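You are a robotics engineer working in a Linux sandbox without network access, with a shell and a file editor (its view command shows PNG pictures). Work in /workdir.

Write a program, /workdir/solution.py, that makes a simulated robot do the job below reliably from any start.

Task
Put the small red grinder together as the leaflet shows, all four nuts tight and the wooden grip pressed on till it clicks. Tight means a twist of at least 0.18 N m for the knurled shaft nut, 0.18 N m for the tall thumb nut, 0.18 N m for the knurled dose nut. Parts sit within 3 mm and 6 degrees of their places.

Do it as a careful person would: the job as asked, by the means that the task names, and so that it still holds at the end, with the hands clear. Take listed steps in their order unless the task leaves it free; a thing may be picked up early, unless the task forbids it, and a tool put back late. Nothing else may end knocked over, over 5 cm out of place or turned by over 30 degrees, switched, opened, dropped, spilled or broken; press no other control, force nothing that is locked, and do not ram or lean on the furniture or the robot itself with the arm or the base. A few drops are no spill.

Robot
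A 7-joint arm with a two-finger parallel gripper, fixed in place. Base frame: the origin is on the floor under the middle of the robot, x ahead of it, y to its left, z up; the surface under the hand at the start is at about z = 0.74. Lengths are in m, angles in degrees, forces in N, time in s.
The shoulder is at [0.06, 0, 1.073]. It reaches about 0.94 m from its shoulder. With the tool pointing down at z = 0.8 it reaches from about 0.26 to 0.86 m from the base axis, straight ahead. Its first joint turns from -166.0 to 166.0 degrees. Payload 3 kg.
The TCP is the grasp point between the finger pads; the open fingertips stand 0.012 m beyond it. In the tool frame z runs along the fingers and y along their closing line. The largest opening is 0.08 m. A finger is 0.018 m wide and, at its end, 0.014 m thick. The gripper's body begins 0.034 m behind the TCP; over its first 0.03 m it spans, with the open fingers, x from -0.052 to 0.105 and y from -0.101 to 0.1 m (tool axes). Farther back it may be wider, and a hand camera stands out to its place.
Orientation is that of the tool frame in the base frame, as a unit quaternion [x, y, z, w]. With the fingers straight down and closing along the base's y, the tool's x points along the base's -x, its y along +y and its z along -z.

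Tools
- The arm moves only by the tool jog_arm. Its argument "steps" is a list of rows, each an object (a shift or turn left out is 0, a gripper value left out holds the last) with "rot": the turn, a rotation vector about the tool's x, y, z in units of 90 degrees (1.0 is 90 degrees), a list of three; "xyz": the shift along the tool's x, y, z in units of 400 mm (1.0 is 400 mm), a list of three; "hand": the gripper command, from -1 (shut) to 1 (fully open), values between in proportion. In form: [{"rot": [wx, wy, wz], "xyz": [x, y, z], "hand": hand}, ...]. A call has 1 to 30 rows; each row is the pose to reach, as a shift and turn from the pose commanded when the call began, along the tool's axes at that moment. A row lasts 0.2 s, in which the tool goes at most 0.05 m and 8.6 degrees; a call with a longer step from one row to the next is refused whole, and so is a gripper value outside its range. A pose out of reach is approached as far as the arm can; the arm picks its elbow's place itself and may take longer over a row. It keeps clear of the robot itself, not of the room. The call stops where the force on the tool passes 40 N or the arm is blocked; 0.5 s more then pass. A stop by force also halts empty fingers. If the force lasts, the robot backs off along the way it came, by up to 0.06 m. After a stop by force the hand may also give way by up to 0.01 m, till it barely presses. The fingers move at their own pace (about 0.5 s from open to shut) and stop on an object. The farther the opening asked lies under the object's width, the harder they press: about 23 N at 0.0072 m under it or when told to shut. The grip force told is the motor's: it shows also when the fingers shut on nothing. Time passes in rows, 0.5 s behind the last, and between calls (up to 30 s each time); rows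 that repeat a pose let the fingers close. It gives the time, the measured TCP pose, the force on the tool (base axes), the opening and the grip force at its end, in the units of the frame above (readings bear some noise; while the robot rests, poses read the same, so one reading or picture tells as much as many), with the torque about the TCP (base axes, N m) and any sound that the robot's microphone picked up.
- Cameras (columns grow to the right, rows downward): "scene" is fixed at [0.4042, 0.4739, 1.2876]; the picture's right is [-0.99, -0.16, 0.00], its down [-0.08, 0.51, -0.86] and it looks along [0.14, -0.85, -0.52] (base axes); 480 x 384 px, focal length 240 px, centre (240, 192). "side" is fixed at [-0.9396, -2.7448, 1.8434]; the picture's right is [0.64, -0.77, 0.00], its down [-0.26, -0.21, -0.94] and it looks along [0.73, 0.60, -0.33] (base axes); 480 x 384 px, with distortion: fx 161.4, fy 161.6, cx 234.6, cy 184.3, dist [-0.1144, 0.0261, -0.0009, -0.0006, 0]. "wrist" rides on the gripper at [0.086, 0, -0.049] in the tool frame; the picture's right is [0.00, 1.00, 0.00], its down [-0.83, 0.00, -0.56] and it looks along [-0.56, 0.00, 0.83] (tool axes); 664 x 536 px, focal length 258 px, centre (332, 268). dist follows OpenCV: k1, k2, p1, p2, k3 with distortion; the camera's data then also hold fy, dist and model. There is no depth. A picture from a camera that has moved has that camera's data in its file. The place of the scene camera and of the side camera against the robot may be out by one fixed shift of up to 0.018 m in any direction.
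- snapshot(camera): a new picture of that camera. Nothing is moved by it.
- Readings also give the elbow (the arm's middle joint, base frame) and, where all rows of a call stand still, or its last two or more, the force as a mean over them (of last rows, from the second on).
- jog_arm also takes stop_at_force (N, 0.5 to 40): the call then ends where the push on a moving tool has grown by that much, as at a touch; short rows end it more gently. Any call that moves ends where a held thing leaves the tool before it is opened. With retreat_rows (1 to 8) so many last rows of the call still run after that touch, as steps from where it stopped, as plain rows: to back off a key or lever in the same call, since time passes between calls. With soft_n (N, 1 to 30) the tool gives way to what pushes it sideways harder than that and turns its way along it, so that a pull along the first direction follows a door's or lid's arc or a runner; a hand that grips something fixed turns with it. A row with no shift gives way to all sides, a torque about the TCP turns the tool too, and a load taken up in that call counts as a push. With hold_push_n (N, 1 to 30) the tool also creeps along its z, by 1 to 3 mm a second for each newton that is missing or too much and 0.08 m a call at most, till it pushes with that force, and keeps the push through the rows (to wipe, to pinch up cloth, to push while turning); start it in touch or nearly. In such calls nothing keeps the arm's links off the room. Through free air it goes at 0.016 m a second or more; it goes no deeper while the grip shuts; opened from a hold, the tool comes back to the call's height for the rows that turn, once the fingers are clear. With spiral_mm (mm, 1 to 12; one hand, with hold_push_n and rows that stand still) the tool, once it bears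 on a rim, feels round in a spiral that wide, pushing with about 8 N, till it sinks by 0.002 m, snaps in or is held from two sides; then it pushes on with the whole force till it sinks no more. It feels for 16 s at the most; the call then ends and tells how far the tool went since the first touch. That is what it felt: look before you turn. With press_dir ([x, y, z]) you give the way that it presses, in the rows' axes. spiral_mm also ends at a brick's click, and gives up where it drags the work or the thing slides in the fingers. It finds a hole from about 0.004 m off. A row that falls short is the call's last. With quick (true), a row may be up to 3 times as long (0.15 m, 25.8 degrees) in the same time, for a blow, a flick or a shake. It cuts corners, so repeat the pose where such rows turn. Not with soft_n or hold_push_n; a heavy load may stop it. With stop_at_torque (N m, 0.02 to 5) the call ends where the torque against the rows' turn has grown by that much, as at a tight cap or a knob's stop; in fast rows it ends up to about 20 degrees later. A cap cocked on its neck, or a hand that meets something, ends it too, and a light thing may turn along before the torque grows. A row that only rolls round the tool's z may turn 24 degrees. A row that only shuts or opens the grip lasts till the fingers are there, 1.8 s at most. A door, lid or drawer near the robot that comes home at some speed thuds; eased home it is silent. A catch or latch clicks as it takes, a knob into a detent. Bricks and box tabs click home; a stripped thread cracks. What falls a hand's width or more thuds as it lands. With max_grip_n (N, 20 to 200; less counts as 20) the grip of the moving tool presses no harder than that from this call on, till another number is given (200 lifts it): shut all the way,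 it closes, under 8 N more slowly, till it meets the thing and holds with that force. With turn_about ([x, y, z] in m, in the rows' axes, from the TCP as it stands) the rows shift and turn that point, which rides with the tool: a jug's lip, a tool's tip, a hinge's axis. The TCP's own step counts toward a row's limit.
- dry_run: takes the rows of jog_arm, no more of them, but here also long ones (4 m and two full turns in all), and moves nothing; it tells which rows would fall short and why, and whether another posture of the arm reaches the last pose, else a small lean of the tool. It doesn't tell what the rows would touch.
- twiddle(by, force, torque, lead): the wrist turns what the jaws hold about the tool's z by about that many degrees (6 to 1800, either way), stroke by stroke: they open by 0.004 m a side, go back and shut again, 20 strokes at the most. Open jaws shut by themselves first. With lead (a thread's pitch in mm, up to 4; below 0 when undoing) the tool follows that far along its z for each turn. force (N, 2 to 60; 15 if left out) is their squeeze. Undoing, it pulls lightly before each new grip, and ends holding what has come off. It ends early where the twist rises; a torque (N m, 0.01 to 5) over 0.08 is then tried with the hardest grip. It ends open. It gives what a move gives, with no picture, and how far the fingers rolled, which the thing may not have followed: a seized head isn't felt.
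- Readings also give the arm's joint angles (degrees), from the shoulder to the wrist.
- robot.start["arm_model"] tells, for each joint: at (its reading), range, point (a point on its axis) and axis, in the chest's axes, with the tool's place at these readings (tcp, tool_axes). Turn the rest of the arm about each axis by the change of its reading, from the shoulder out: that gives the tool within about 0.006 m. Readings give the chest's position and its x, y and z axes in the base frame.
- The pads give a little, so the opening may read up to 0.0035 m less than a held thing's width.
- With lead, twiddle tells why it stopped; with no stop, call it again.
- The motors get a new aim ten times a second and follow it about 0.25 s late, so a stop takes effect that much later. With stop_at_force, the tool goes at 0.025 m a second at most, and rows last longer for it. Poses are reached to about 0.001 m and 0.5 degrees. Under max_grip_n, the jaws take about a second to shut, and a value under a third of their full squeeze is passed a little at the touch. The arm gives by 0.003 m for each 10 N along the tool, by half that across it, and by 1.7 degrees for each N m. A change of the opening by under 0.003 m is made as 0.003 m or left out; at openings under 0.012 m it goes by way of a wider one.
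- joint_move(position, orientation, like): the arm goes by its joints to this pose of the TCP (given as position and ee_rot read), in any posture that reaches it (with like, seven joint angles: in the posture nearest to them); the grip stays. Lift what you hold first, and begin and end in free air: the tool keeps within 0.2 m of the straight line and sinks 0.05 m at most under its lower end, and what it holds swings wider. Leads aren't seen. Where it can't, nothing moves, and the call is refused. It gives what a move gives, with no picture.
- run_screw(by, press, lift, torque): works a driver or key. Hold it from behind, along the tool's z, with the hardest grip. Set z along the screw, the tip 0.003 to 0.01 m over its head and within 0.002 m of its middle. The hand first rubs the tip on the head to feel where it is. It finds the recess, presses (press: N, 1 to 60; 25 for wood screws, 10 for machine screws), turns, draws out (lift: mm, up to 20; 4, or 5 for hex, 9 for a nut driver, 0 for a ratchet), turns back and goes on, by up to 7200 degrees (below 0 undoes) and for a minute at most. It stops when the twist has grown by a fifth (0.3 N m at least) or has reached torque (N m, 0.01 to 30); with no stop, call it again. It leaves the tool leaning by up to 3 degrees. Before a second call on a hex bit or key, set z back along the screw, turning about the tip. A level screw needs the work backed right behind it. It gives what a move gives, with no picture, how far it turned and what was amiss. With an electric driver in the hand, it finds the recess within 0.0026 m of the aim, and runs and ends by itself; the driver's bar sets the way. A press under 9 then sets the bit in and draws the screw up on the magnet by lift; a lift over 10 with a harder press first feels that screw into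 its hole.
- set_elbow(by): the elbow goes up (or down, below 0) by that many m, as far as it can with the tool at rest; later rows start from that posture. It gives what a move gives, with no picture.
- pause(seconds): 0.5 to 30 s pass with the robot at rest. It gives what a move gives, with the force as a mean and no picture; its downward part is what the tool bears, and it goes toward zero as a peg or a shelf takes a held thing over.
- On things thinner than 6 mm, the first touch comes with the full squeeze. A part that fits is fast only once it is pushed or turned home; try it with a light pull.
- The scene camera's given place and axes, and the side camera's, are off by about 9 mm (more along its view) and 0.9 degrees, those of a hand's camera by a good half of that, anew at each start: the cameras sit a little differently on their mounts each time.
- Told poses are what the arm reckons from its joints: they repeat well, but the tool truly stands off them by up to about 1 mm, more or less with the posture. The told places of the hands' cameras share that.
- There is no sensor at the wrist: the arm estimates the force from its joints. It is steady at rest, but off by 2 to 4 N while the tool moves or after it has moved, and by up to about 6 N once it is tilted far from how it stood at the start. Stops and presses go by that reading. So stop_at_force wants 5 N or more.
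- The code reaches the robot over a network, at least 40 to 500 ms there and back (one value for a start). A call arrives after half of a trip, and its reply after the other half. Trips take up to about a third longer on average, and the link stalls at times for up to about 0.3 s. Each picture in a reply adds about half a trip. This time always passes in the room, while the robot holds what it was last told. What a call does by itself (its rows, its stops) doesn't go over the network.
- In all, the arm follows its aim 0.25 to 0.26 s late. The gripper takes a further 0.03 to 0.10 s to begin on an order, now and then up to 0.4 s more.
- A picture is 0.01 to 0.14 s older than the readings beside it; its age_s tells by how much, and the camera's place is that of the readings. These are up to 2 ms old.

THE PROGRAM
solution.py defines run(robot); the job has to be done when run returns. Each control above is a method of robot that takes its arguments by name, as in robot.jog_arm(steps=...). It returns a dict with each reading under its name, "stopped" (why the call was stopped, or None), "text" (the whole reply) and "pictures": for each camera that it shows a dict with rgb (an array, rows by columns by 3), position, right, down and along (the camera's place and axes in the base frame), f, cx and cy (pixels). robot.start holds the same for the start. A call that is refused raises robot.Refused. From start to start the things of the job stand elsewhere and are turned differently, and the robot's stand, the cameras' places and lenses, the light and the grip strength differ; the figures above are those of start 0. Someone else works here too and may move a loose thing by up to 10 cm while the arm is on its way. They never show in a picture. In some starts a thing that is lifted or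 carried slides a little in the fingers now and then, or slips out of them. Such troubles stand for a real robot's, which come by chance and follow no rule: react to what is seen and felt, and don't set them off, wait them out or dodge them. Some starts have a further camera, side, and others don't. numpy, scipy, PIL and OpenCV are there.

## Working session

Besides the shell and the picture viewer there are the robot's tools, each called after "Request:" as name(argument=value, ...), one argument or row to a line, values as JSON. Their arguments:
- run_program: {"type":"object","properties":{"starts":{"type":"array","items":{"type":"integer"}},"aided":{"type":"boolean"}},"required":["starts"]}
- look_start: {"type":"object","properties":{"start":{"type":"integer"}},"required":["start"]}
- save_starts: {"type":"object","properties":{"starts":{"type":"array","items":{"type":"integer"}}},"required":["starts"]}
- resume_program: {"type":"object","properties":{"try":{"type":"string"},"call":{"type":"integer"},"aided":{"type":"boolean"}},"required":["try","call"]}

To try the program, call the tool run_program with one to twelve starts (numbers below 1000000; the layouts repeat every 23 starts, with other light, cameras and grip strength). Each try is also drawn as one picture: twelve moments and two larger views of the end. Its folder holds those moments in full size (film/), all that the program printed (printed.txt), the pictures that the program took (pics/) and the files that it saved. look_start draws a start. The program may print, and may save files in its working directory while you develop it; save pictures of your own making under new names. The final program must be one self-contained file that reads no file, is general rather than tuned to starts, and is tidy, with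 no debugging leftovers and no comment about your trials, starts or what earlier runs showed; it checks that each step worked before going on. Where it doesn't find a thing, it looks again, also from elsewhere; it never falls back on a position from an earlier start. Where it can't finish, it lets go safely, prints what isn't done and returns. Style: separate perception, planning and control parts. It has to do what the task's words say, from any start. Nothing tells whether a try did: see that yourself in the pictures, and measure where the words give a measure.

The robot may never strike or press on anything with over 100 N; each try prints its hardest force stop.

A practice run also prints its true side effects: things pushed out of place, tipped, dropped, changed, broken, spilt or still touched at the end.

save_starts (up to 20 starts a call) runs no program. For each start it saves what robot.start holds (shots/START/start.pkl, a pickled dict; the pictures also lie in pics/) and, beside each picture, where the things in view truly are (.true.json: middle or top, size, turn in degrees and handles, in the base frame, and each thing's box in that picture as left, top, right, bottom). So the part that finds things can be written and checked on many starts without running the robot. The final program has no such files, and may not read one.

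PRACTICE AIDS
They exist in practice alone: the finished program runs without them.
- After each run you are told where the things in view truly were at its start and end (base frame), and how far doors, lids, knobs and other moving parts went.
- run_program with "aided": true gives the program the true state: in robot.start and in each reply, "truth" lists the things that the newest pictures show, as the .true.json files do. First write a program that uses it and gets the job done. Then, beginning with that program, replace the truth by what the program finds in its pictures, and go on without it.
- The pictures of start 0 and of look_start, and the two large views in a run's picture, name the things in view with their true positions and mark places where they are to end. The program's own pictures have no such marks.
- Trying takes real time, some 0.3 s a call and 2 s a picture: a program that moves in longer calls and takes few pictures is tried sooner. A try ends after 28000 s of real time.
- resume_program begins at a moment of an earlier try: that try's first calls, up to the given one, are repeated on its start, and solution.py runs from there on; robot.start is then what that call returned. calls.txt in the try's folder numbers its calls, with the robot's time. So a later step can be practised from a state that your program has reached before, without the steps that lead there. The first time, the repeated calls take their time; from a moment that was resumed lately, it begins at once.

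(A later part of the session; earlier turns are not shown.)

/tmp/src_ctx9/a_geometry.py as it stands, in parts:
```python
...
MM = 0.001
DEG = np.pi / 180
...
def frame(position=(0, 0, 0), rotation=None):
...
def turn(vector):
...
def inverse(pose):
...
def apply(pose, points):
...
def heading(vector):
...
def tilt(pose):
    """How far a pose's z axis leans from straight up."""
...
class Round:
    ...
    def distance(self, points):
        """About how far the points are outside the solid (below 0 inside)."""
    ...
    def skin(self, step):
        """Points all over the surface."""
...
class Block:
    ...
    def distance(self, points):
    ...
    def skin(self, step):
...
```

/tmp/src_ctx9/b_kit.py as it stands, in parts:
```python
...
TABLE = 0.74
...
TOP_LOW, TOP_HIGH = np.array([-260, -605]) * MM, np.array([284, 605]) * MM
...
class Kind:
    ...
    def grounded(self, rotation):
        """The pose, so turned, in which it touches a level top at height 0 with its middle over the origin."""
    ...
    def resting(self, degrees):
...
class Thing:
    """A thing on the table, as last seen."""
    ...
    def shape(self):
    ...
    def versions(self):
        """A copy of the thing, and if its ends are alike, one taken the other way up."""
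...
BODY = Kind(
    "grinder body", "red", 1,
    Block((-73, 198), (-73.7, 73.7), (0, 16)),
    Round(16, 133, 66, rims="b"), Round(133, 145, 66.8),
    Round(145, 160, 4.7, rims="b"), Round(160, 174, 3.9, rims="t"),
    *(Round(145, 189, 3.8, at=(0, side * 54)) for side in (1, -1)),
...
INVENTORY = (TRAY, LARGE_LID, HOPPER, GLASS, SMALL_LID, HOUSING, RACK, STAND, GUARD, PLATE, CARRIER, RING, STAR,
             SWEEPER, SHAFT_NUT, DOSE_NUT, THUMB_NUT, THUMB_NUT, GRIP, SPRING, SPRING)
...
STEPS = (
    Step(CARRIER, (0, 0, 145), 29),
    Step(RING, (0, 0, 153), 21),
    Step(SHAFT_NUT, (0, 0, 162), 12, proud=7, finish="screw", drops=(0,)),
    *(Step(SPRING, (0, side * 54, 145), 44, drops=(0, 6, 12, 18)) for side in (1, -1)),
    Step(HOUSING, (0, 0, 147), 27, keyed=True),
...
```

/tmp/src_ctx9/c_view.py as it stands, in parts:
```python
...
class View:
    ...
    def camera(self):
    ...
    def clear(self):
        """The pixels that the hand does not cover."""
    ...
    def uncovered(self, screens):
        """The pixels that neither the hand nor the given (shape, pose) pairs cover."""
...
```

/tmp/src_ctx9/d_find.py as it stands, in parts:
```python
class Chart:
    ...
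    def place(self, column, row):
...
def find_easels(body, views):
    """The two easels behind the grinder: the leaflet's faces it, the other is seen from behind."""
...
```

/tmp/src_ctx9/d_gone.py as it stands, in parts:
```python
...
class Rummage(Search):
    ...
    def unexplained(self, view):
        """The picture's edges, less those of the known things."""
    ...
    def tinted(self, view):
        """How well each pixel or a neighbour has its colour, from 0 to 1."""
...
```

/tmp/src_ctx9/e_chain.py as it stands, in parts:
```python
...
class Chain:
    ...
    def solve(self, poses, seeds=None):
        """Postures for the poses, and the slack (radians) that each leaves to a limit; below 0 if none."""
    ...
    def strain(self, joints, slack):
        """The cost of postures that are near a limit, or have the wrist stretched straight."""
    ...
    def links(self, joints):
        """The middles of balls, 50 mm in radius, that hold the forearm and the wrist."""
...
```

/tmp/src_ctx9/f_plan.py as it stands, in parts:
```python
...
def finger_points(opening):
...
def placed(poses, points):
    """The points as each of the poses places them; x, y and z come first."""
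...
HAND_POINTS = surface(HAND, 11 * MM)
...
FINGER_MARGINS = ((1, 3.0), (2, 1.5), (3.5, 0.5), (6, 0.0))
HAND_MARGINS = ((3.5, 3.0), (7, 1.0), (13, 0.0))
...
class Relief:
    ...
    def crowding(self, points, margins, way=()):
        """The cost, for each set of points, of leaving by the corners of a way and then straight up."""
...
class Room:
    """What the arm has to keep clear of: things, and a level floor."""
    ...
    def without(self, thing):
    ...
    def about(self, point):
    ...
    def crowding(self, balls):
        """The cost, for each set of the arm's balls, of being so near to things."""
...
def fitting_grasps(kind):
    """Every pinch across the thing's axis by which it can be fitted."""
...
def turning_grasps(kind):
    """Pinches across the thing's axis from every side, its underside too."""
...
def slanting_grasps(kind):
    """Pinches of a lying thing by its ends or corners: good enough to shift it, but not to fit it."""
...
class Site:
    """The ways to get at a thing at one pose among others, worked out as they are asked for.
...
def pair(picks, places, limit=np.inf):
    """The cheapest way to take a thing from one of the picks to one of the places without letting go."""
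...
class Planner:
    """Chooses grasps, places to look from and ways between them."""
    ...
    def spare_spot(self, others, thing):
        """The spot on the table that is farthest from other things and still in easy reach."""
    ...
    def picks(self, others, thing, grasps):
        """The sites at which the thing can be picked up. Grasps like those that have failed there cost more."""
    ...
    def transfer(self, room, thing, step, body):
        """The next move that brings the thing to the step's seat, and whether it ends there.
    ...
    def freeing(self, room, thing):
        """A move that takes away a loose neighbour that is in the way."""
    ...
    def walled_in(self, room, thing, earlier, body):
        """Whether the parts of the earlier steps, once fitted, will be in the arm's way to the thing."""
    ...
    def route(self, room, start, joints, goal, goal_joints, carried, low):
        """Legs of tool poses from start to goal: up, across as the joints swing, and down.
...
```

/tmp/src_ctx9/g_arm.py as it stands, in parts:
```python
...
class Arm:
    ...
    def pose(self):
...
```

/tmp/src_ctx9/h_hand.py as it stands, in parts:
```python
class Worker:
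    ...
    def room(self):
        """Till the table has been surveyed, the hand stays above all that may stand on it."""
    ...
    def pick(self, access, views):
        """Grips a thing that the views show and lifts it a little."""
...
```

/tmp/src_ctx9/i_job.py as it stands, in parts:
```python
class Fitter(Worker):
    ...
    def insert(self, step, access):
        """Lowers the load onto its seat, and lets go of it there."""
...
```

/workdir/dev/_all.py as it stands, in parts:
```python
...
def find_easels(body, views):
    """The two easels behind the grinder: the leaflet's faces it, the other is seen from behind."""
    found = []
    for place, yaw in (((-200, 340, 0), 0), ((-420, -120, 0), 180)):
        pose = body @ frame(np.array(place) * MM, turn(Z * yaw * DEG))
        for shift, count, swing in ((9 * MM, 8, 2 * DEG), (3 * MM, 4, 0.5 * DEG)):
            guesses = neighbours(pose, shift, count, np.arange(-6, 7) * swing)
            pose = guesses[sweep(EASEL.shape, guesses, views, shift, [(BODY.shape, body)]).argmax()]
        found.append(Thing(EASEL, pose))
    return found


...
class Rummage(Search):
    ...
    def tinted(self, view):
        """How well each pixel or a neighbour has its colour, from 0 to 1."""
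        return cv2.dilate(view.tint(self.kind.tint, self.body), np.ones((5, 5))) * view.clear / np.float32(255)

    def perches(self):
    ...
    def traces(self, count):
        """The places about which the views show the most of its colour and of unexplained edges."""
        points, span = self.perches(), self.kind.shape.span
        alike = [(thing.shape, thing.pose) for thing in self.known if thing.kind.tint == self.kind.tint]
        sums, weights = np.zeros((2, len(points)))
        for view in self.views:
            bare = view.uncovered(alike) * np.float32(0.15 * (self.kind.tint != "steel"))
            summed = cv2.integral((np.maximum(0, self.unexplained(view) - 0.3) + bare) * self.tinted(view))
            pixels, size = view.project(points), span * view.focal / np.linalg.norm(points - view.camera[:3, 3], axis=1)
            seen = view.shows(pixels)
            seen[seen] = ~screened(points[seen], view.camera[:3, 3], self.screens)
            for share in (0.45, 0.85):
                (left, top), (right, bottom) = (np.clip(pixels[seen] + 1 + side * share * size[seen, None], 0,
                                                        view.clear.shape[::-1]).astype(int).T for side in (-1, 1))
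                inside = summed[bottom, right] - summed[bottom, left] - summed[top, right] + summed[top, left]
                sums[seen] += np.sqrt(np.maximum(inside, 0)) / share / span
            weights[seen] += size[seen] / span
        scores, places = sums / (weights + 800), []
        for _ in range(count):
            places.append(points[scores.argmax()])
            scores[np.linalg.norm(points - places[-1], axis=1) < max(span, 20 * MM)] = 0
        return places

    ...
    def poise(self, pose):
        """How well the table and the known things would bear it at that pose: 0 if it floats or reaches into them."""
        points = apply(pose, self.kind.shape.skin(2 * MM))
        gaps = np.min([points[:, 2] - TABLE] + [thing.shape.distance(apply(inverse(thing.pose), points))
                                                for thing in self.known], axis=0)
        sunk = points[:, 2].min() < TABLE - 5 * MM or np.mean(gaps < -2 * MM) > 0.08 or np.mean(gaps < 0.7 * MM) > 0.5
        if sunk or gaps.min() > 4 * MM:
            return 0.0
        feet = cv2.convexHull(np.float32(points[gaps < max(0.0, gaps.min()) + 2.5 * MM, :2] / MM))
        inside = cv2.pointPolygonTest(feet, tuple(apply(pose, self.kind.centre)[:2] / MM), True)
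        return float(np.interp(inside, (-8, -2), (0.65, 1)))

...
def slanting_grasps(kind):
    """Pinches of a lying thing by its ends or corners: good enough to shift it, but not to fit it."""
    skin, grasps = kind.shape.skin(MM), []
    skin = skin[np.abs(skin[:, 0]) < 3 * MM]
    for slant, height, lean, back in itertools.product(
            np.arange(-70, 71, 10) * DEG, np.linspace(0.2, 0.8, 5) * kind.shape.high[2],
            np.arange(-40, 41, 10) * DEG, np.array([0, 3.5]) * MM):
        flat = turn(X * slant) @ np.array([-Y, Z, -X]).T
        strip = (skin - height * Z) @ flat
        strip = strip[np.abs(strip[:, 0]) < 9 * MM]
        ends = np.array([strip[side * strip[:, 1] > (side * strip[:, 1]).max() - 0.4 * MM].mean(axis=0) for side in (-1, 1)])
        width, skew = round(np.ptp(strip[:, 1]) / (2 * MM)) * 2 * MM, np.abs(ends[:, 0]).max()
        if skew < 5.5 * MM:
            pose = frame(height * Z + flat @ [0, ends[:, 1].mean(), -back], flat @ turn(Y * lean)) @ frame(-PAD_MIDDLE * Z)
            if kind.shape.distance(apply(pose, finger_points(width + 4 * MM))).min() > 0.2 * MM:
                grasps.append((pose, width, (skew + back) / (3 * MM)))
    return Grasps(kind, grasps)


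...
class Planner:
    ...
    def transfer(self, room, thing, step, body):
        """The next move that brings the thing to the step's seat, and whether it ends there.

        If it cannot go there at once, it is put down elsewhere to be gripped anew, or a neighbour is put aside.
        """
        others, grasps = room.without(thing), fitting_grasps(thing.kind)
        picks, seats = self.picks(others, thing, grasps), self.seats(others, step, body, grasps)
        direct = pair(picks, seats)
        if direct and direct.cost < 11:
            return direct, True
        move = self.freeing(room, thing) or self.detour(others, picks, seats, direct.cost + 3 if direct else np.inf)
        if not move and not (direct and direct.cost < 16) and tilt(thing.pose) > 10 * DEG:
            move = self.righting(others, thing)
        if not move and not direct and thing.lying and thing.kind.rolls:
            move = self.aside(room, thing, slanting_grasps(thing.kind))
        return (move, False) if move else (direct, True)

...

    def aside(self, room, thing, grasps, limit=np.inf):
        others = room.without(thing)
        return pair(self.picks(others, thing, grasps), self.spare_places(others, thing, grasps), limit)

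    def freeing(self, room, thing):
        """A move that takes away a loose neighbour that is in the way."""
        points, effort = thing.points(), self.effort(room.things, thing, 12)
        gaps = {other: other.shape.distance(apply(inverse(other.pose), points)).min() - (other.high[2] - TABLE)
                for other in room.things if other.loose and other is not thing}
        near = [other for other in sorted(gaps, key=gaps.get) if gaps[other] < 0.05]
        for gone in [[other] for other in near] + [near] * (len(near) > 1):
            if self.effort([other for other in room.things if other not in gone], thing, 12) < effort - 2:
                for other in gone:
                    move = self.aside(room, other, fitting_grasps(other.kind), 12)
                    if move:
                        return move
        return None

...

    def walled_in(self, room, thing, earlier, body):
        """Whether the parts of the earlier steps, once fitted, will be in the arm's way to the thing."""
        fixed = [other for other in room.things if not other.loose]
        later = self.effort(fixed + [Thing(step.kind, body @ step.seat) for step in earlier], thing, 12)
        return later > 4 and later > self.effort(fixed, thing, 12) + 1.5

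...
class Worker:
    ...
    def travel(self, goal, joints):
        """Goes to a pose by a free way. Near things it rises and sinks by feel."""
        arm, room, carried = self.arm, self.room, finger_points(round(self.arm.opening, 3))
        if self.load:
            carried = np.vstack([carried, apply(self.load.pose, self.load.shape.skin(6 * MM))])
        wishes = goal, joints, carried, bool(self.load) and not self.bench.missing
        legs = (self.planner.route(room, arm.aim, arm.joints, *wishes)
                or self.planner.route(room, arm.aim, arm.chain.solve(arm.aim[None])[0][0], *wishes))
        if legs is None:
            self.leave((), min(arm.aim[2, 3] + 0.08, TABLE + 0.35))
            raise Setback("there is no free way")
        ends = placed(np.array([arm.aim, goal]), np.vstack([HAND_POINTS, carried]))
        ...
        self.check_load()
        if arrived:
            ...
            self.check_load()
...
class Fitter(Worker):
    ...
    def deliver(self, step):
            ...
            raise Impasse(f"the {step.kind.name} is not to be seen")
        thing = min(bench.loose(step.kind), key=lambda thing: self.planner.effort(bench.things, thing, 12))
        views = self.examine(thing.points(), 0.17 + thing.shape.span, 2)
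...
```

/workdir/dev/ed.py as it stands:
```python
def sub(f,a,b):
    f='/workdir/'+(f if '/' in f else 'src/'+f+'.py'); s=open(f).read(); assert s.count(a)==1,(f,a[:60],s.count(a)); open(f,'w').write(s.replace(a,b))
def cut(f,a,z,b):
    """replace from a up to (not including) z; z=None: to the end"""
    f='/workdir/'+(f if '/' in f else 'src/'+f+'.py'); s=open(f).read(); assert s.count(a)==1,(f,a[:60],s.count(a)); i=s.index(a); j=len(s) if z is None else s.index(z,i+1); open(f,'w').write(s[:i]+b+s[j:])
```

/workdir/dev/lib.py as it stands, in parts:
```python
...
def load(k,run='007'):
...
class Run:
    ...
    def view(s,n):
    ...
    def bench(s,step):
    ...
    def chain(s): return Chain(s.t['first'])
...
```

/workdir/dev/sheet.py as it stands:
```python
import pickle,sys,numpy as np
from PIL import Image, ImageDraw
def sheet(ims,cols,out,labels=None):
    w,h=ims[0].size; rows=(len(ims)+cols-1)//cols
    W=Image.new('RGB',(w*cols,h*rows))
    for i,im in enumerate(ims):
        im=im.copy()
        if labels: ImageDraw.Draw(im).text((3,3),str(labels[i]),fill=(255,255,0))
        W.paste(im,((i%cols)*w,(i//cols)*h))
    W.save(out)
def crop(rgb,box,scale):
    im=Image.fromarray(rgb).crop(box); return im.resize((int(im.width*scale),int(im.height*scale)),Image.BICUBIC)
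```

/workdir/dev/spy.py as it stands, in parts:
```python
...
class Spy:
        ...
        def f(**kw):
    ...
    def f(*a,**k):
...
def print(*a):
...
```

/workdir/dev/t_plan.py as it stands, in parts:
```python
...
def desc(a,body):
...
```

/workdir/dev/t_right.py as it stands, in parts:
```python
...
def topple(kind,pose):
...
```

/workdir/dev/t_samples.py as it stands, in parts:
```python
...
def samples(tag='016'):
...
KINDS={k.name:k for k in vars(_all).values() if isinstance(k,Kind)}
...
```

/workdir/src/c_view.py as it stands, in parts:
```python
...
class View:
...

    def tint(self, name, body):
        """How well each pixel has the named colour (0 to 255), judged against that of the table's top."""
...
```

```bash
cd /workdir && python3 - <<'E'
import sys; sys.path.insert(0,'dev')
from ed import *
sub('c_view','''    def tint(self, name, body):''','''    def over_table(self, body):
        """The pixels that show the table's top, short of its edges, or the grinder."""
        camera, (rows, columns) = inverse(body) @ self.camera, np.indices(self.clear.shape)
        rays = np.dstack([columns, rows, np.ones_like(rows)]) @ (camera[:3, :3] @ np.linalg.inv(self.lens)).T
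        x, y = np.moveaxis(camera[:2, 3] - camera[2, 3] * rays[..., :2] / np.minimum(rays[..., 2:], -1e-6), 2, 0)
        inside = (x > TOP_LOW[0] - 0.1) & (x < TOP_HIGH[0] - 7 * MM) & (np.abs(y) < TOP_HIGH[1] - 7 * MM)
        return inside | (self.uncovered([(BODY.shape, body)]) < self.clear)

    def tint(self, name, body):''')
sub('d_gone','''        """How well each pixel or a neighbour has its colour, from 0 to 1."""
        return cv2.dilate(view.tint(self.kind.tint, self.body), np.ones((5, 5))) * view.clear / np.float32(255)
''','''        """How well each pixel or a neighbour has its colour, from 0 to 1."""
        return cv2.dilate(view.tint(self.kind.tint, self.body), np.ones((5, 5))) * view.clear / np.float32(255)
''')
sub('d_gone','''            summed = cv2.integral((np.maximum(0, self.unexplained(view) - 0.3) + bare) * self.tinted(view))
''','''            signs = (np.maximum(0, self.unexplained(view) - 0.3) + bare) * self.tinted(view)
            summed = cv2.integral(signs * view.over_table(self.body))
''')
sub('d_gone','''        if sunk or gaps.min() > 4 * MM:
''','''        overboard = (np.abs(apply(inverse(self.body) @ pose, self.kind.centre)[:2]) > TOP_HIGH).any()
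        if sunk or overboard or gaps.min() > 4 * MM:
''')
sub('f_plan','''        if not move and not direct and thing.lying and thing.kind.rolls:
            move = self.aside(room, thing, slanting_grasps(thing.kind))
''','''        if not move and not direct:
            move = self.clearing(others, thing)
''')
sub('f_plan','''    def aside(self, room,''','''    def clearing(self, others, thing):
        """A move that takes a thing from a tight corner into the open as it lies, by any pinch that will hold."""
        spot, best = self.spare_spot(others, thing), None
        rests = [frame(spot, turn(Z * yaw * DEG)) @ thing.kind.grounded(thing.pose[:3, :3]) for yaw in range(0, 360, 45)]
        for grasps in (turning_grasps(thing.kind), slanting_grasps(thing.kind)):
            places = [Site(self.chain, others, Thing(thing.kind, rest), grasps, ()) for rest in rests]
            best = pair(self.picks(others, thing, grasps), places, best.cost if best else np.inf) or best
        return best

    def aside(self, room,''')
sub('h_hand','''        legs = (self.planner.route(room, arm.aim, arm.joints, *wishes)
                or self.planner.route(room, arm.aim, arm.chain.solve(arm.aim[None])[0][0], *wishes))
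''','''        legs = (self.planner.route(room, arm.aim, arm.joints, *wishes)
                or self.planner.route(Room(room.things), arm.aim, arm.chain.solve(arm.aim[None])[0][0], *wishes))
''')
E
cat > dev/t_case.py <<'E'
from t_plan import *
from t_right import topple
for run,step,name,mid,tl,yaw in (('017_start71',2,'shaft nut',(-33.2,-101.5,15),90,None),('017_start72',9,'dose plate',(42,129,7),180,0)):
    R=Run(run); b=R.bench(step); P=Planner(R.chain()); body=b.body.pose; E=R.bench('end')
    kind=STEPS[step].kind
    for yaw in (0,30,60,90,120,150) if tl==90 else (0,):
        F=[t for t in E.things if t.kind is not kind]
        th=Thing(kind,body@frame(np.r_[mid[:2],0]*MM,turn(Z*yaw*DEG))@kind.resting(tl),loose=True); F.append(th); out=f'{name} yaw{yaw}'
        for n in range(5):
            th.move(max(th.versions(),key=lambda v:v.pose[2,2]).pose)
            t0=time.time(); mv,direct=P.transfer(Room(F),th,STEPS[step],body); out+=f' | {tilt(th.pose)/DEG:.0f}: '
            if mv is None: out+='NONE'; break
            out+=f"{mv.pick.thing.kind.name[:5]} {mv.cost:.0f}[{desc(mv.pick,body)} w{mv.pick.width*1000:.0f}>{desc(mv.place,body).split()[1]} t{tilt(mv.place.thing.pose)/DEG:.0f}] {time.time()-t0:.0f}s"
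            if direct: break
            p=mv.place.thing; min(F,key=lambda t:np.linalg.norm(t.middle-mv.pick.thing.middle)).move(topple(p.kind,p.pose))
        print(out,flush=True)
E
python3 dev/t_case.py; python3 - <<'E'
import sys; sys.path.insert(0,'dev')
from lib import *
for k in INVENTORY:
    if k.holds:
        t=time.time()
        try: g=slanting_grasps(k); print(k.name,g.poses.shape,np.unique(np.round(g.widths*1000)),f'{time.time()-t:.1f}s')
        except Exception as e: print(k.name,'ERR',e)
E
```

```text
shaft nut yaw0 | 90: NONE
shaft nut yaw30 | 90: NONE
shaft nut yaw60 | 90: hoppe 0[c0.0 lean0 o7 w3>lean0 t0] 1s | 90: finge 0[c0.0 lean0 o7 w14>lean0 t0] 0s | 90: shaft 10[c5.5 lean30 o6 w30>lean60 t0] 0s
shaft nut yaw90 | 90: shaft 19[c5.7 lean16 o6 w30>lean36 t42] 2s | 0: shaft 0[c0.2 lean0 o6 w30>lean0 t0] 0s
shaft nut yaw120 | 90: shaft 15[c4.4 lean26 o6 w30>lean36 t30] 5s | 0: shaft 0[c0.2 lean0 o6 w30>lean0 t0] 0s
shaft nut yaw150 | 90: shaft 7[c5.5 lean30 o7 w14>lean10 t90] 7s | 90: shaft 14[c2.0 lean18 o5 w30>lean42 t36] 4s | 0: shaft 0[c0.0 lean0 o6 w30>lean0 t0] 0s
dose plate yaw0 | 180: NONE
grounds tray (90, 2, 4, 4) [2.] 0.1s
large lid (150, 36, 4, 4) [30. 64. 68.] 0.1s
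hopper ERR zero-size array to reduction operation maximum which has no identity
doser glass ERR zero-size array to reduction operation maximum which has no identity
small lid (174, 36, 4, 4) [30. 54. 56.] 0.1s
burr housing (142, 1, 4, 4) [80. 96.] 0.2s
finger guard (198, 36, 4, 4) [64. 76. 80.] 0.1s
dose plate (168, 36, 4, 4) [14. 42.] 0.1s
burr carrier (126, 3, 4, 4) [16. 40.] 0.1s
burr ring ERR zero-size array to reduction operation maximum which has no identity
doser star (122, 6, 4, 4) [20. 52.] 0.2s
sweeper (90, 2, 4, 4) [12.] 0.1s
shaft nut (486, 36, 4, 4) [14. 32.] 0.1s
dose nut (378, 36, 4, 4) [18. 32. 34.] 0.1s
thumb nut (376, 36, 4, 4) [30. 38. 42. 44.] 0.1s
thumb nut (376, 36, 4, 4) [30. 38. 42. 44.] 0.0s
wooden grip (522, 36, 4, 4) [36. 38. 40.] 0.2s
spring (810, 36, 4, 4) [20. 22. 24.] 0.2s
spring (810, 36, 4, 4) [20. 22. 24.] 0.0s
```

```bash
cd /workdir && cat > /tmp/t1.py <<'E'
import sys; sys.path.insert(0,'dev')
from t_plan import *
for run,step,mid,tl in (('017_start71',2,(-33.2,-101.5,15),90),('017_start72',9,(42,129,7),180)):
    R=Run(run); P=Planner(R.chain()); E=R.bench('end'); body=E.body.pose; kind=STEPS[step].kind
    F=[t for t in E.things if t.kind is not kind]
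    th=Thing(kind,body@frame(np.r_[mid[:2],0]*MM)@kind.resting(tl),loose=True)
    print([(t.kind.name,(apply(inverse(body),t.middle)*1000).round()) for t in F if np.linalg.norm(t.middle-th.middle)<0.22])
    for name,G in (('all',F),('fixed',[t for t in F if not t.loose]),('none',[])):
        for g in (turning_grasps(kind),slanting_grasps(kind)):
            s=P.picks(Room(G),th,g); r=pair(s,s); print(name,len(s[0].lifts),r and desc(r.pick,body))
E
python3 /tmp/t1.py
```

```text
[('grinder body', array([62.,  2., 95.])), ('hopper', array([ -93., -127.,   49.])), ('ring stand', array([ -30., -200.,    8.])), ('finger guard', array([  50., -156.,   38.])), ('thumb nut', array([ 150., -208.,   20.])), ('thumb nut', array([-127., -230.,   12.])), ('spring', array([ 105., -244.,   12.])), ('burr carrier', array([  1.,  -0., 152.])), ('burr ring', array([  0.,  -0., 157.]))]
all 5 None
all 5 None
fixed 9 None
fixed 9 None
none 13 c0.1 lean0 o6
none 13 c0.0 lean0 o7
[('grinder body', array([62.,  2., 95.])), ('large lid', array([-51., 207.,  15.])), ('burr carrier', array([  2.,   0., 152.])), ('burr ring', array([  0.,   0., 157.])), ('shaft nut', array([  0.,   0., 169.])), ('spring', array([  0.,  54., 156.])), ('burr housing', array([  0.,   0., 172.])), ('thumb nut', array([  0.,  54., 192.])), ('doser star', array([112.,   0., 110.])), ('grounds tray', array([131., 158.,   8.]))]
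all 10 None
all 10 None
fixed 10 c0.1 lean6 o7
fixed 10 None
none 13 c0.0 lean0 o7
none 13 None
```

```bash
cd /workdir && cat > /tmp/t1.py <<'E'
import sys; sys.path.insert(0,'dev')
from t_plan import *
run,step,mid,tl='017_start71',2,(-33.2,-101.5,15),90
R=Run(run); P=Planner(R.chain()); E=R.bench('end'); body=E.body.pose; kind=STEPS[step].kind
F=[t for t in E.things if t.kind is not kind and not t.loose]
print([(t.kind.name,(apply(inverse(body),t.middle)*1000).round()) for t in F], apply(inverse(body),P.chain.shoulder))
th=Thing(kind,body@frame(np.r_[mid[:2],0]*MM)@kind.resting(tl),loose=True)
g=slanting_grasps(kind); s=P.picks(Room(F),th,g)[0]
idx=np.argwhere(np.isfinite(s.costs)); T=s.tools[tuple(idx.T)]; near=s.others.about(th.middle)
h=near.crowding(placed(T,HAND_POINTS),HAND_MARGINS); f=near.crowding(placed(T,finger_points(0.022)),FINGER_MARGINS)
j,sl=P.chain.solve(T); st=P.chain.strain(j,sl); cr=s.others.crowding(P.chain.links(j))
print(len(T),np.isfinite(h).sum(),np.isfinite(f).sum(),np.isfinite(h+f).sum(),np.isfinite(h+f+st).sum(),np.isfinite(h+f+st+cr).sum())
for i in np.flatnonzero(np.isfinite(h+f))[::12]: print((inverse(body)@T[i])[:3,2].round(2),h[i],f[i],st[i].round(1),cr[i].round(1),np.degrees(j[i]).round())
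E
python3 /tmp/t1.py; cat src/e_chain.py
```

```text
[('grinder body', array([62.,  2., 95.])), ('easel', array([-293.,  349.,  131.])), ('easel', array([-325., -120.,  131.])), ('things on the next table', array([  -0., -735.,   50.])), ('rack', array([ 210., -270.,   10.])), ('ring stand', array([ -30., -200.,    8.])), ('burr carrier', array([  1.,  -0., 152.])), ('burr ring', array([  0.,  -0., 157.]))] [0.532 0.111 0.333]
2386 6 1244 6 6 6
[ 0.47  0.32 -0.82] 3.0 3.0 0.0 0.0 [69. 58. -1. 74. -5. 82.  8.]


# ======================================================================================
# Planning
# ======================================================================================

class Chain:
    """The arm's kinematics, for many postures at once."""

    def __init__(self, start):
        model = start["arm_model"]
        chest = frame(start["chest position"], np.array(start["chest axes"], float).T)
        self.rest = np.radians(model["at"])
        self.low, self.high = np.radians(model["range"]).T
        self.middle = (self.low + self.high) / 2
        self.points = apply(chest, model["point"])
        self.axes = unit(np.array(model["axis"]) @ chest[:3, :3].T)
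        self.tool = chest @ frame(model["tcp"], Rotation.from_matrix(np.array(model["tool_axes"]).T).as_matrix())
        self.shoulder = self.points[1]
        self.cross = np.array([np.cross(np.eye(3), axis) for axis in self.axes])

    def forward(self, joints):
        """The tool's poses, and the joints' points and axes."""
        rotation, shift = np.tile(np.eye(3), (len(joints), 1, 1)), np.zeros((len(joints), 3))
        points, axes = [], []
        for angle, point, axis, cross in zip((joints - self.rest).T, self.points, self.axes, self.cross):
            points.append(rotation @ point + shift)
            axes.append(rotation @ axis)
            angle = angle[:, None, None]
            rotation = rotation @ (np.eye(3) + np.sin(angle) * cross + (1 - np.cos(angle)) * (cross @ cross))
            shift = points[-1] - rotation @ point
        poses = np.tile(np.eye(4), (len(joints), 1, 1))
        poses[:, :3, :3], poses[:, :3, 3] = rotation, shift
        return poses @ self.tool, np.stack(points, axis=1), np.stack(axes, axis=1)

    def seeds(self, poses):
        """Elbow-up postures that face the poses and have about their roll."""
        wrists = poses[:, :3, 3] - 0.2 * poses[:, :3, 2] - self.shoulder
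        joints = np.tile(np.radians([0.0, 25, 0, 100, 0, 70, 0]), (len(poses), 1))
        joints[:, 0] = np.arctan2(wrists[:, 1], wrists[:, 0])
        relative = self.forward(joints)[0][:, :3, :3].transpose(0, 2, 1) @ poses[:, :3, :3]
        roll = np.arctan2(relative[:, 1, 0] - relative[:, 0, 1], relative[:, 0, 0] + relative[:, 1, 1])
        joints[:, 6] = self.middle[6] + wrap(roll - self.middle[6])
        return joints

    def solve(self, poses, seeds=None):
        """Postures for the poses, and the slack (radians) that each leaves to a limit; below 0 if none."""
        joints = self.seeds(poses) if seeds is None else np.array(np.broadcast_to(seeds, (len(poses), 7)))
        low, high = self.low.copy(), self.high.copy()
        low[3], high[3] = 28 * DEG, 184 * DEG  # where the elbow cannot fold so far, the arm swings it aside
        liked = joints.copy()
        for count in range(30):
            reached, points, axes = self.forward(joints)
            miss = np.c_[poses[:, :3, 3] - reached[:, :3, 3], 0.3 * Rotation.from_matrix(
                poses[:, :3, :3] @ reached[:, :3, :3].transpose(0, 2, 1)).as_rotvec()]
            slope = np.concatenate([np.cross(axes, reached[:, None, :3, 3] - points), 0.3 * axes], axis=2)
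            drift = (liked - joints) * np.array([0, 0, 0.3, 0, 0.1, 0, 0]) * (count < 20)
            square = slope.transpose(0, 2, 1) @ slope + np.eye(6) * (2e-3 if count < 10 else 2e-5)
            wanted = miss - np.einsum("nji,nj->ni", slope, drift)
            step = drift + (slope @ np.linalg.solve(square, wanted[..., None]))[..., 0]
            step /= np.maximum(1, np.abs(step).max(axis=1, keepdims=True) / 0.4)
            joints = np.clip(joints + step, low, high)
        slack = np.minimum(joints - low, high - joints).min(axis=1)
        return joints, np.where(np.linalg.norm(miss, axis=1) < 0.3 * MM, slack, -1.0)

    def ease(self, joints, slack):
        """The slack, less what an elbow that is folded tight takes from it."""
        return np.where(slack >= 0, np.minimum(slack, 163 * DEG - joints[:, 3]), -np.inf)

    def strain(self, joints, slack):
        """The cost of postures that are near a limit, or have the wrist stretched straight."""
        cost = (1.5 * np.maximum(0, 1 - self.ease(joints, slack) / (25 * DEG)) ** 2
                + 6 * np.maximum(0, joints[:, 3] / (6 * DEG) - 28) ** 2 + 0.9 * np.maximum(0, 1 - joints[:, 5] / (8 * DEG)) ** 2
                + 0.3 * joints[:, 4] ** 4 + 0.04 * (joints[:, 6] - self.middle[6]) ** 2)
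        return np.where(slack > 1 * DEG, cost, np.inf)

    def links(self, joints):
        """The middles of balls, 50 mm in radius, that hold the forearm and the wrist."""
        _, points, axes = self.forward(joints)
        elbow, wrist, flange = points[:, 3], points[:, 5], points[:, 6] - 0.1 * axes[:, 6]
        forearm = [wrist - back * MM * axes[:, 4] + side * MM * axes[:, 5] for back, side in
                   ((0, -12), (0, 35), (0, 85), (55, 60), (110, 55), (160, 25), (200, 0), (250, 0), (300, 0))]
        return np.stack(forearm + [elbow, flange, (flange + wrist) / 2], axis=1)
```

```bash
cd /workdir && ls dev runs/016_start46; cat dev/t_rum.py | head -60; cat dev/collect.py 2>/dev/null | head -50
```

```text
dev:
_all.py
arm0.py
ba.py
base.py
body0.pkl
build.py
dims.py
drops.py
e1.py
e2.py
e3.py
e4.py
ed.py
fit_body.py
fit_fing.py
fit_fix.py
fit_parts.py
found0.pkl
found1.pkl
found10.pkl
found11.pkl
found2.pkl
found3.pkl
found4.pkl
found5.pkl
found6.pkl
found7.pkl
found8.pkl
found9.pkl
inject.py
lg.sh
lib.py
refit.py
rum.sh
sb.sh
sheet.py
spy.py
st.py
t.py
t_body.py
t_cal.py
t_case.py
t_chain.py
t_comp.py
t_false.py
t_find.py
t_map.py
t_ortho.py
t_plan.py
t_right.py
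t_rum.py
t_samples.py
t_sheet.py
t_show.py
t_track.py
tri.py
trip.py
truth.py

runs/016_start46:
calls.txt
film.png
log.txt
printed.txt
samples.pkl
solution.py
trace.pkl
from t_samples import *
S=list(samples()); ims=[]
ids=[int(a) for a in sys.argv[1:]] or range(len(S))
for i in ids:
    r,s,kind,ns,t=S[i]; vs=[r.view(n) for n in ns]
    known=[Thing(KINDS[n],p,l) for n,p,l in s['state']['things']]
    B=lambda p:np.round(apply(inverse(r.body),p)*1000).astype(int)
    t0=time.time(); R=Rummage(r.body,vs,kind,known); pl=R.traces(4); t1=time.time()
    ms=[R.match(p) for p in pl]; t2=time.time()
    d=[int(np.linalg.norm(p-t['centre'])*1000) for p in pl] if t else []
    k=int(np.argmax([m[0] for m in ms])); sc,pose=ms[k]
    mid=apply(pose,kind.shape.middle) if pose is not None else pl[0]
    print(i,f'{kind.name[-8:]:8s} {t1-t0:.0f}+{t2-t1:.0f}s','near',(int(np.argmin(d)),min(d)) if d else '','s',[int(m[0]*100) for m in ms],B(mid),pose is not None and int(np.degrees(np.arccos(pose[2,2]))),'| T',t and (B(t['centre']),t.get('tilt')),flush=True)
    if pose is not None:
        v=R.best_views(kind.shape,pose,R.screens)[0]; h=int(max(22,1.5*kind.shape.span*258/np.linalg.norm(v.camera[:3,3]-mid)))
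        im=draw(v,[(kind.shape,pose)],150/(2*h),around(v,mid,h)).resize((150,150)); ImageDraw.Draw(im).text((2,2),f'{i} {sc:.2f}',fill=(255,255,0)); ims.append(im)
sheet(ims,8,f'v/rum{ids[0]}.png')
```

```bash
cd /workdir && cat dev/t_samples.py dev/drops.py; python3 - <<'E'
import sys; sys.path.insert(0,'dev')
import pickle,glob,numpy as np
s=pickle.load(open('runs/016_start46/samples.pkl','rb')); print(type(s),len(s)); print({k:(type(v)) for k,v in s[0].items()})
E
```

```text
from truth import *
def samples(tag='016'):
    for d in sorted(glob.glob(f'runs/{tag}_start*')):
        if not os.path.exists(d+'/samples.pkl'): continue
        r=Run(os.path.basename(d))
        for s in pickle.load(open(d+'/samples.pkl','rb')):
            kind=STEPS[s['step']].kind; ns=[n for n in r.numbers if s['first']<n<=s['last']]
            known=[apply(p,KINDS[n].shape.middle) for n,p,l in s['state']['things'] if n==kind.name]
            T=[t for x in r.t['replies'] if x[1]=='snapshot' and x[0] in ns for t in x[3].get('truth') or [] if KN.get(t['name']) is kind and all(np.linalg.norm(k-t['centre'])>0.015 for k in known)]
            yield r,s,kind,ns,(T[0] if T else None)
import _all
KINDS={k.name:k for k in vars(_all).values() if isinstance(k,Kind)}
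if __name__=='__main__':
    for i,(r,s,kind,ns,t) in enumerate(samples(*sys.argv[1:])):
        B=lambda p:np.round(apply(inverse(r.body),p)*1000).astype(int)
        print(i,r.run[-2:],f'{kind.name:13s}','drop',B(s['at']),len(ns),'->',t and (B(t['centre']),t.get('tilt'),int(np.linalg.norm((B(t['centre'])-B(s['at']))[:2]))))
# ---- dev only: collects pictures of fallen parts ----
SAMPLES=[]; _fit=Fitter.fit; _K0={}
def _dropfit(f,step):
    i=STEPS.index(step)
    if not _K0: _K0['rng']=_seed(f.arm.robot); _K0['k']=int(_K0['rng'].choice(K0S)); log('K0',_K0['k'])
    rng,k0=_K0['rng'],_K0['k']
    if i<k0: return _fit(f,step)
    if i>=k0+6: raise SystemExit
    log(f'== step {i} {step.kind.name} drop'); DROP['done']=False
    ins=Fitter.insert
    def insert(f,step,access):
        DROP['armed']=(access.thing.middle,rng.uniform(0.008,0.13 if step.kind is not TRAY else 0.2)+0.1*(step.kind is TRAY)); return ins(f,step,access)
    f.insert=lambda s,a:insert(f,s,a)
    for _ in range(4):
        try: f.unwind(); f.attempt(step); break
        except Setback:
            if DROP['done']: break
            f.recover()
    DROP['armed']=None
    if not DROP['done']: return True
    f.load=None; n0=f.arm.robot.n; about=DROP['at']; T=[]
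    def views(*a,**k):
        try: vs=f.views(*a,**k)
        except Setback: vs=[]
        T.extend(f.arm.robot.truth or [])
    f.arm.spread(0.08)
    patch=about*[1,1,0]+np.array([0.08*level(angle)+(TABLE+0.01)*Z for angle in range(6)])
    views(patch,0.3,3)
    views(apply(f.bench.body.pose,np.array([[0,0,150],[112,0,110],[150,0,20],[100,90,5],[100,-90,5]])*MM),0.24,5,leans=(34,46,22,58,10))
    for r in REPLIES:
        if r[0]>n0 and r[1]=='snapshot': T.extend(r[3].get('truth') or [])
    SAMPLES.append(dict(step=i,state=_state(),at=about,first=n0,last=f.arm.robot.n)); pickle.dump(SAMPLES,open('samples.pkl','wb')); _save()
    return True
Fitter.fit=_dropfit
MAXSB=30
K0S=[0,0,2,5,8,8,12,13]
<class 'list'> 5
{'step': <class 'int'>, 'state': <class 'dict'>, 'at': <class 'numpy.ndarray'>, 'first': <class 'int'>, 'last': <class 'int'>}
```

```bash
cd /workdir && python3 dev/t_samples.py | sed 's/array//; s/  */ /g'
```

```text
0 46 burr carrier drop [ 9 -47 209] 8 -> None
1 46 burr ring drop [ 14 -50 210] 8 -> None
2 46 shaft nut drop [-43 -37 207] 8 -> None
3 46 spring drop [ 19 -63 215] 8 -> None
4 46 burr housing drop [-10 -33 208] 8 -> None
5 47 doser star drop [126 90 172] 8 -> (([144, 125, 12]), 165, 39)
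6 47 dose plate drop [106 -24 199] 8 -> (([ 455, -166, -712]), 60, 376)
7 47 sweeper drop [ 94 25 198] 8 -> (([ -3, 250, 6]), 0, 245)
8 47 dose nut drop [ 93 62 174] 8 -> (([86, 89, 9]), 0, 27)
9 47 doser glass drop [ 44 57 234] 8 -> (([164, 303, 41]), 90, 273)
10 48 wooden grip drop [ 77 17 203] 8 -> None
11 48 small lid drop [ 70 78 228] 8 -> (([ 50, 118, 20]), 7, 44)
12 48 hopper drop [-49 -60 231] 8 -> (([-113, 7, 41]), 61, 92)
13 48 finger guard drop [ 30 -117 198] 8 -> (([ 34, -133, 38]), 0, 16)
14 48 large lid drop [-18 25 244] 8 -> (([ 81, 193, 20]), 7, 195)
15 48 grounds tray drop [208 197 52] 8 -> (([223, 206, 8]), 0, 17)
16 49 doser star drop [ 81 -1 216] 8 -> (([ 93, 7, 133]), 90, 14)
17 49 dose plate drop [111 35 194] 8 -> (([230, 183, 16]), 19, 189)
18 49 sweeper drop [ 97 30 196] 8 -> (([112, 322, 11]), 90, 292)
19 49 dose nut drop [ 93 61 170] 8 -> None
20 49 doser glass drop [ 50 65 232] 8 -> (([ 53, 122, 39]), 0, 57)
21 50 doser star drop [ 94 70 192] 8 -> (([ 57, 189, 11]), 177, 124)
22 50 dose plate drop [ 67 84 185] 8 -> (([ 57, 108, 7]), 0, 26)
23 50 sweeper drop [112 0 193] 8 -> (([ 33, 132, 8]), 169, 153)
24 50 dose nut drop [101 31 185] 8 -> (([103, 218, 13]), 90, 187)
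25 50 doser glass drop [ 99 22 201] 8 -> (([109, 191, 41]), 90, 169)
26 50 wooden grip drop [125 -16 250] 8 -> None
27 51 burr carrier drop [ 28 -20 210] 8 -> (([ 83, -98, 16]), 19, 95)
28 51 burr ring drop [-125 -16 181] 8 -> (([-137, -9, 4]), 0, 13)
29 51 shaft nut drop [ 0 0 206] 8 -> (([ -44, -111, 14]), 14, 119)
30 51 spring drop [-43 -30 183] 8 -> (([-32, -95, 20]), 99, 65)
31 51 spring drop [ 75 -133 152] 8 -> (([ 125, -127, 7]), 90, 50)
32 51 burr housing drop [ -5 -17 206] 8 -> (([ -7, -64, 164]), 22, 47)
33 52 burr carrier drop [ 95 -23 197] 8 -> None
34 52 shaft nut drop [ 1 -64 209] 8 -> None
35 52 spring drop [ 10 -43 209] 8 -> None
36 52 spring drop [ 13 -149 146] 8 -> None
37 52 burr housing drop [ 0 0 211] 8 -> None
38 53 doser star drop [101 86 151] 8 -> None
39 53 dose plate drop [112 0 196] 8 -> None
40 53 sweeper drop [ 71 88 190] 8 -> None
41 53 dose nut drop [112 0 183] 8 -> (([ 56, 127, 13]), 90, 138)
42 53 doser glass drop [ 47 70 232] 8 -> (([ 647, 325, -695]), 90, 651)
43 53 wooden grip drop [112 90 179] 8 -> None
44 54 burr carrier drop [-42 -49 210] 8 -> (([-373, -56, 10]), 180, 331)
45 54 burr ring drop [ 4 -69 209] 8 -> (([ 13, -121, 6]), 4, 52)
46 54 shaft nut drop [ 11 -68 209] 8 -> (([ 18, -123, 17]), 34, 55)
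47 54 spring drop [-30 -69 209] 8 -> (([-59, -88, 11]), 0, 34)
48 54 burr housing drop [ 0 0 206] 8 -> (([ 1, -64, 164]), 23, 64)
49 55 doser star drop [ 38 -7 232] 8 -> (([ 16, -7, 207]), 0, 22)
50 55 dose plate drop [ 94 28 197] 8 -> (([162, 285, 7]), 0, 265)
51 55 dose nut drop [ 73 53 196] 8 -> (([48, 97, 9]), 0, 50)
52 55 doser glass drop [ 92 17 222] 8 -> (([1156, -50, -699]), 90, 1066)
53 56 doser star drop [204 -48 127] 8 -> None
54 56 dose plate drop [ 98 30 197] 8 -> None
55 56 sweeper drop [ 68 90 188] 8 -> None
56 56 dose nut drop [112 0 185] 8 -> None
57 56 doser glass drop [ 20 83 233] 8 -> None
58 56 wooden grip drop [ 98 7 239] 8 -> None
59 57 shaft nut drop [ 0 0 203] 8 -> None
60 57 spring drop [ -9 21 209] 8 -> None
61 57 spring drop [ 21 -64 210] 8 -> None
62 57 burr housing drop [-33 -95 210] 8 -> None
```

```bash
cd /workdir && python3 - <<'E'
import sys; sys.path.insert(0,'dev')
from ed import *
cut('f_plan','    def freeing(self, room, thing):','    def walled_in(','''    def freeing(self, room, thing, grasps):
        """A move that takes away a loose neighbour that is in the way."""
        points, effort = thing.points(), self.effort(room.things, thing, grasps)
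        gaps = {other: other.shape.distance(apply(inverse(other.pose), points)).min() - (other.high[2] - TABLE)
                for other in room.things if other.loose and other is not thing}
        near = [other for other in sorted(gaps, key=gaps.get) if gaps[other] < 0.06]
        for gone in [[other] for other in near] + [near] * (len(near) > 1):
            if self.effort([other for other in room.things if other not in gone], thing, grasps) < effort - 2:
                for other in gone:
                    move = self.aside(room, other, fitting_grasps(other.kind), 12)
                    if move:
                        return move
        return None

    def effort(self, things, thing, grasps=None, limit=12):
        """The least cost of getting at the thing among the others, up to a limit."""
        sites = self.picks(Room(things).without(thing), thing, grasps or fitting_grasps(thing.kind))
        there_and_back = pair(sites, sites, 2 * limit)
        return there_and_back.pick.cost if there_and_back else limit

''')
sub('f_plan','move = self.freeing(room, thing) or','move = self.freeing(room, thing, grasps) or')
sub('f_plan','''            move = self.clearing(others, thing)
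''','''            move = self.clearing(room, thing)
''')
cut('f_plan','    def clearing(self, others, thing):','    def aside(','''    def clearing(self, room, thing):
        """A move that takes a thing from a tight corner into the open as it lies, by any pinch that will hold."""
        others, best = room.without(thing), None
        spot, choices = self.spare_spot(others, thing), [turning_grasps(thing.kind)]
        choices += [slanting_grasps(thing.kind)] if thing.lying and thing.shape.span < 40 * MM else []
        rests = [frame(spot, turn(Z * yaw * DEG)) @ thing.kind.grounded(thing.pose[:3, :3]) for yaw in range(0, 360, 45)]
        for grasps in choices:
            places = [Site(self.chain, others, Thing(thing.kind, rest), grasps, ()) for rest in rests]
            best = pair(self.picks(others, thing, grasps), places, best.cost if best else np.inf) or best
        return best or next(filter(None, (self.freeing(room, thing, grasps) for grasps in choices)), None)

''')
sub('f_plan','''        later = self.effort(fixed + [Thing(step.kind, body @ step.seat) for step in earlier], thing, 12)
        return later > 4 and later > self.effort(fixed, thing, 12) + 1.5''','''        later = self.effort(fixed + [Thing(step.kind, body @ step.seat) for step in earlier], thing)
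        return later > 4 and later > self.effort(fixed, thing) + 1.5''')
sub('i_job','self.planner.effort(bench.things, thing, 12)','self.planner.effort(bench.things, thing)')
sub('f_plan','''        strip = strip[np.abs(strip[:, 0]) < 9 * MM]
''','''        strip = strip[np.abs(strip[:, 0]) < 9 * MM]
        if not len(strip):
            continue
''')
E
cat > dev/t_fallen.py <<'E'
from t_samples import *
from t_plan import desc
from t_right import topple
S=list(samples()); rng=np.random.default_rng(int(sys.argv[1]))
for i in [int(a) for a in sys.argv[2:]] or range(len(S)):
    r,s,kind,ns,t=S[i]
    if not t or not 0.74<t['centre'][2]<0.79: continue
    body=r.body; P=Planner(r.chain()); F=[Thing(KINDS[n],p,l) for n,p,l in s['state']['things']]; step=STEPS[s['step']]
    tl=t.get('tilt',0); best=None
    for _ in range(30):
        R=turn(Z*rng.uniform(0,6.28))@turn(Y*tl*DEG)@turn(Z*rng.uniform(0,6.28)); pose=frame(t['centre']-R@(kind.shape.middle*Z),R)
        pts=apply(pose,kind.shape.skin(3*MM)); pen=min([pts[:,2].min()-TABLE]+[o.shape.distance(apply(inverse(o.pose),pts)).min() for o in F])
        if best is None or pen>best[0]: best=pen,pose
        if pen>-1*MM: break
    th=Thing(kind,best[1],loose=True); F.append(th); out=f"{i} {kind.name} {np.round(apply(inverse(body),th.middle)*1000).astype(int)} p{best[0]*1000:.0f}"
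    for n in range(7):
        th.move(max(th.versions(),key=lambda v:v.pose[2,2]).pose)
        t0=time.time(); mv,direct=P.transfer(Room(F),th,step,body); out+=f' | {tilt(th.pose)/DEG:.0f}: '
        if mv is None: out+='NONE'; break
        out+=f"{'' if mv.pick.thing.kind is kind else mv.pick.thing.kind.name[-6:]} c{mv.cost:.0f} t{tilt(mv.place.thing.pose)/DEG:.0f} {time.time()-t0:.0f}s"
        if direct: break
        p=mv.place.thing; min(F,key=lambda t:np.linalg.norm(t.middle-mv.pick.thing.middle)).move(topple(p.kind,p.pose))
    print(out,flush=True)
E
(timeout 560 python3 dev/t_fallen.py 0 $(seq 0 29) > /tmp/f0.txt 2>&1 &  timeout 560 python3 dev/t_fallen.py 0 $(seq 30 62) > /tmp/f1.txt 2>&1; wait); cat /tmp/f0.txt /tmp/f1.txt
```

```text
5 doser star [144 125  12] p-1 | 165:  c47 t72 5s | 0:  c4 t0 1s
7 sweeper [ -3 250   6] p0 | 0:  c8 t0 1s
8 dose nut [86 89  9] p0 | 0:  c13 t0 3s | 0:  c0 t0 0s
9 doser glass [164 303  41] p0 | 90:  c9 t0 1s
11 small lid [ 50 118  20] p0 | 7:  c1 t0 0s
12 hopper [-113    7   41] p-1 | 61:  c4 t0 1s
13 finger guard [  34 -133   38] p1 | 0:  c0 t0 0s
14 large lid [ 81 193  20] p-1 | 7:  c0 t0 0s
15 grounds tray [223 206   8] p0 | 0:  c8 t0 1s
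17 dose plate [230 183  16] p-0 | 19:  c3 t0 1s
18 sweeper [112 322  11] p0 | 90:  c3 t90 4s | 90:  c0 t90 1s | 90:  c0 t90 1s | 90:  c0 t90 1s | 90:  c0 t90 1s | 90:  c0 t90 1s | 90:  c0 t90 1s
20 doser glass [ 53 122  39] p0 | 0:  c1 t0 1s
21 doser star [ 57 189  11] p0 | 177:  c42 t78 10s | 90:  c10 t0 1s
22 dose plate [ 57 108   7] p0 | 0:  c5 t0 1s
23 sweeper [ 33 132   8] p-1 | 169:  c78 t120 5s | 180:  c43 t78 6s | 0:  c2 t0 0s
24 dose nut [103 218  13] p-1 | 90:  c11 t18 6s | 0:  c0 t0 0s
25 doser glass [109 191  41] p-1 | 90:  c17 t0 1s | 0:  c0 t0 0s
27 burr carrier [ 83 -99  16] p-0 | 19: hopper c0 t0 1s | 19:  c7 t0 2s | 0:  c2 t0 0s
28 burr ring [-137   -9    4] p-0 | 0:  c2 t0 1s
29 shaft nut [ -44 -111   14] p-4 | 14:  guard c0 t0 2s | 14: NONE
30 spring [-32 -95  20] p3 | 81: hopper c0 t0 48s | 81:  c5 t81 23s | 90:  c9 t0 2s
31 spring [ 125 -127    7] p1 | 90:  c4 t90 17s | 90:  c8 t0 2s
41 dose nut [ 56 127  13] p-1 | 90:  c10 t18 4s | 0:  c0 t0 0s
44 burr carrier [-373  -57   10] p-1 | 180: NONE
45 burr ring [  13 -121    6] p-0 | 4: hopper c0 t0 1s | 4:  c7 t0 1s
46 shaft nut [  18 -123   17] p3 | 34: hopper c0 t0 2s | 34: spring c5 t0 4s | 34:  c9 t0 1s
47 spring [-59 -88  11] p0 | 0:  c9 t0 3s
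50 dose plate [162 285   7] p0 | 0:  c4 t0 1s
51 dose nut [48 97  9] p0 | 0:  c9 t0 2s | 0:  c0 t0 0s
```

```bash
cd /workdir && python3 - <<'E'
import sys; sys.path.insert(0,'dev')
from ed import *
sub('d_find','((9 * MM, 8, 2 * DEG), (3 * MM, 4, 0.5 * DEG))','((9 * MM, 11, 2 * DEG), (3 * MM, 4, 0.5 * DEG))')
E
cat > /tmp/t2.py <<'E'
import sys; sys.path.insert(0,'dev')
from lib import *
for k in range(12):
    d,vs=load(k); t=time.time(); vs=[v for v in vs if v.tag!='search']; E=find_easels(d['body'],vs)
    old=[x for x in pickle.load(open(f'dev/found{k}.pkl','rb'))]
    print(k,[((apply(inverse(d['body']),e.pose[:3,3])*1000)[:2].round(),round(heading((inverse(d['body'])@e.pose)[:3,0])/DEG)) for e in E],f'{time.time()-t:.1f}s',flush=True)
E
python3 /tmp/t2.py; python3 dev/build.py spy
```

```text
0 [(array([-223.,  334.]), -1), (array([-420., -120.]), -180)] 1.1s
1 [(array([-162.,  336.]), 1), (array([-422., -122.]), 180)] 1.1s
2 [(array([-202.,  342.]), -4), (array([-420., -120.]), -180)] 0.9s
3 [(array([-212.,  340.]), -6), (array([-420., -120.]), 180)] 0.9s
4 [(array([-168.,  313.]), -9), (array([-420., -120.]), 180)] 1.0s
5 [(array([-215.,  342.]), 1), (array([-420., -120.]), 180)] 0.9s
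6 [(array([-182.,  346.]), -5), (array([-420., -120.]), 180)] 1.0s
7 [(array([-191.,  376.]), 5), (array([-420., -120.]), 180)] 1.0s
8 [(array([-175.,  353.]), 6), (array([-422., -122.]), 180)] 1.1s
9 [(array([-200.,  328.]), 3), (array([-420., -120.]), 180)] 1.1s
10 [(array([-185.,  355.]), -2), (array([-420., -120.]), -180)] 0.9s
11 [(array([-194.,  351.]), -2), (array([-422., -122.]), 180)] 1.0s
2803 lines
```

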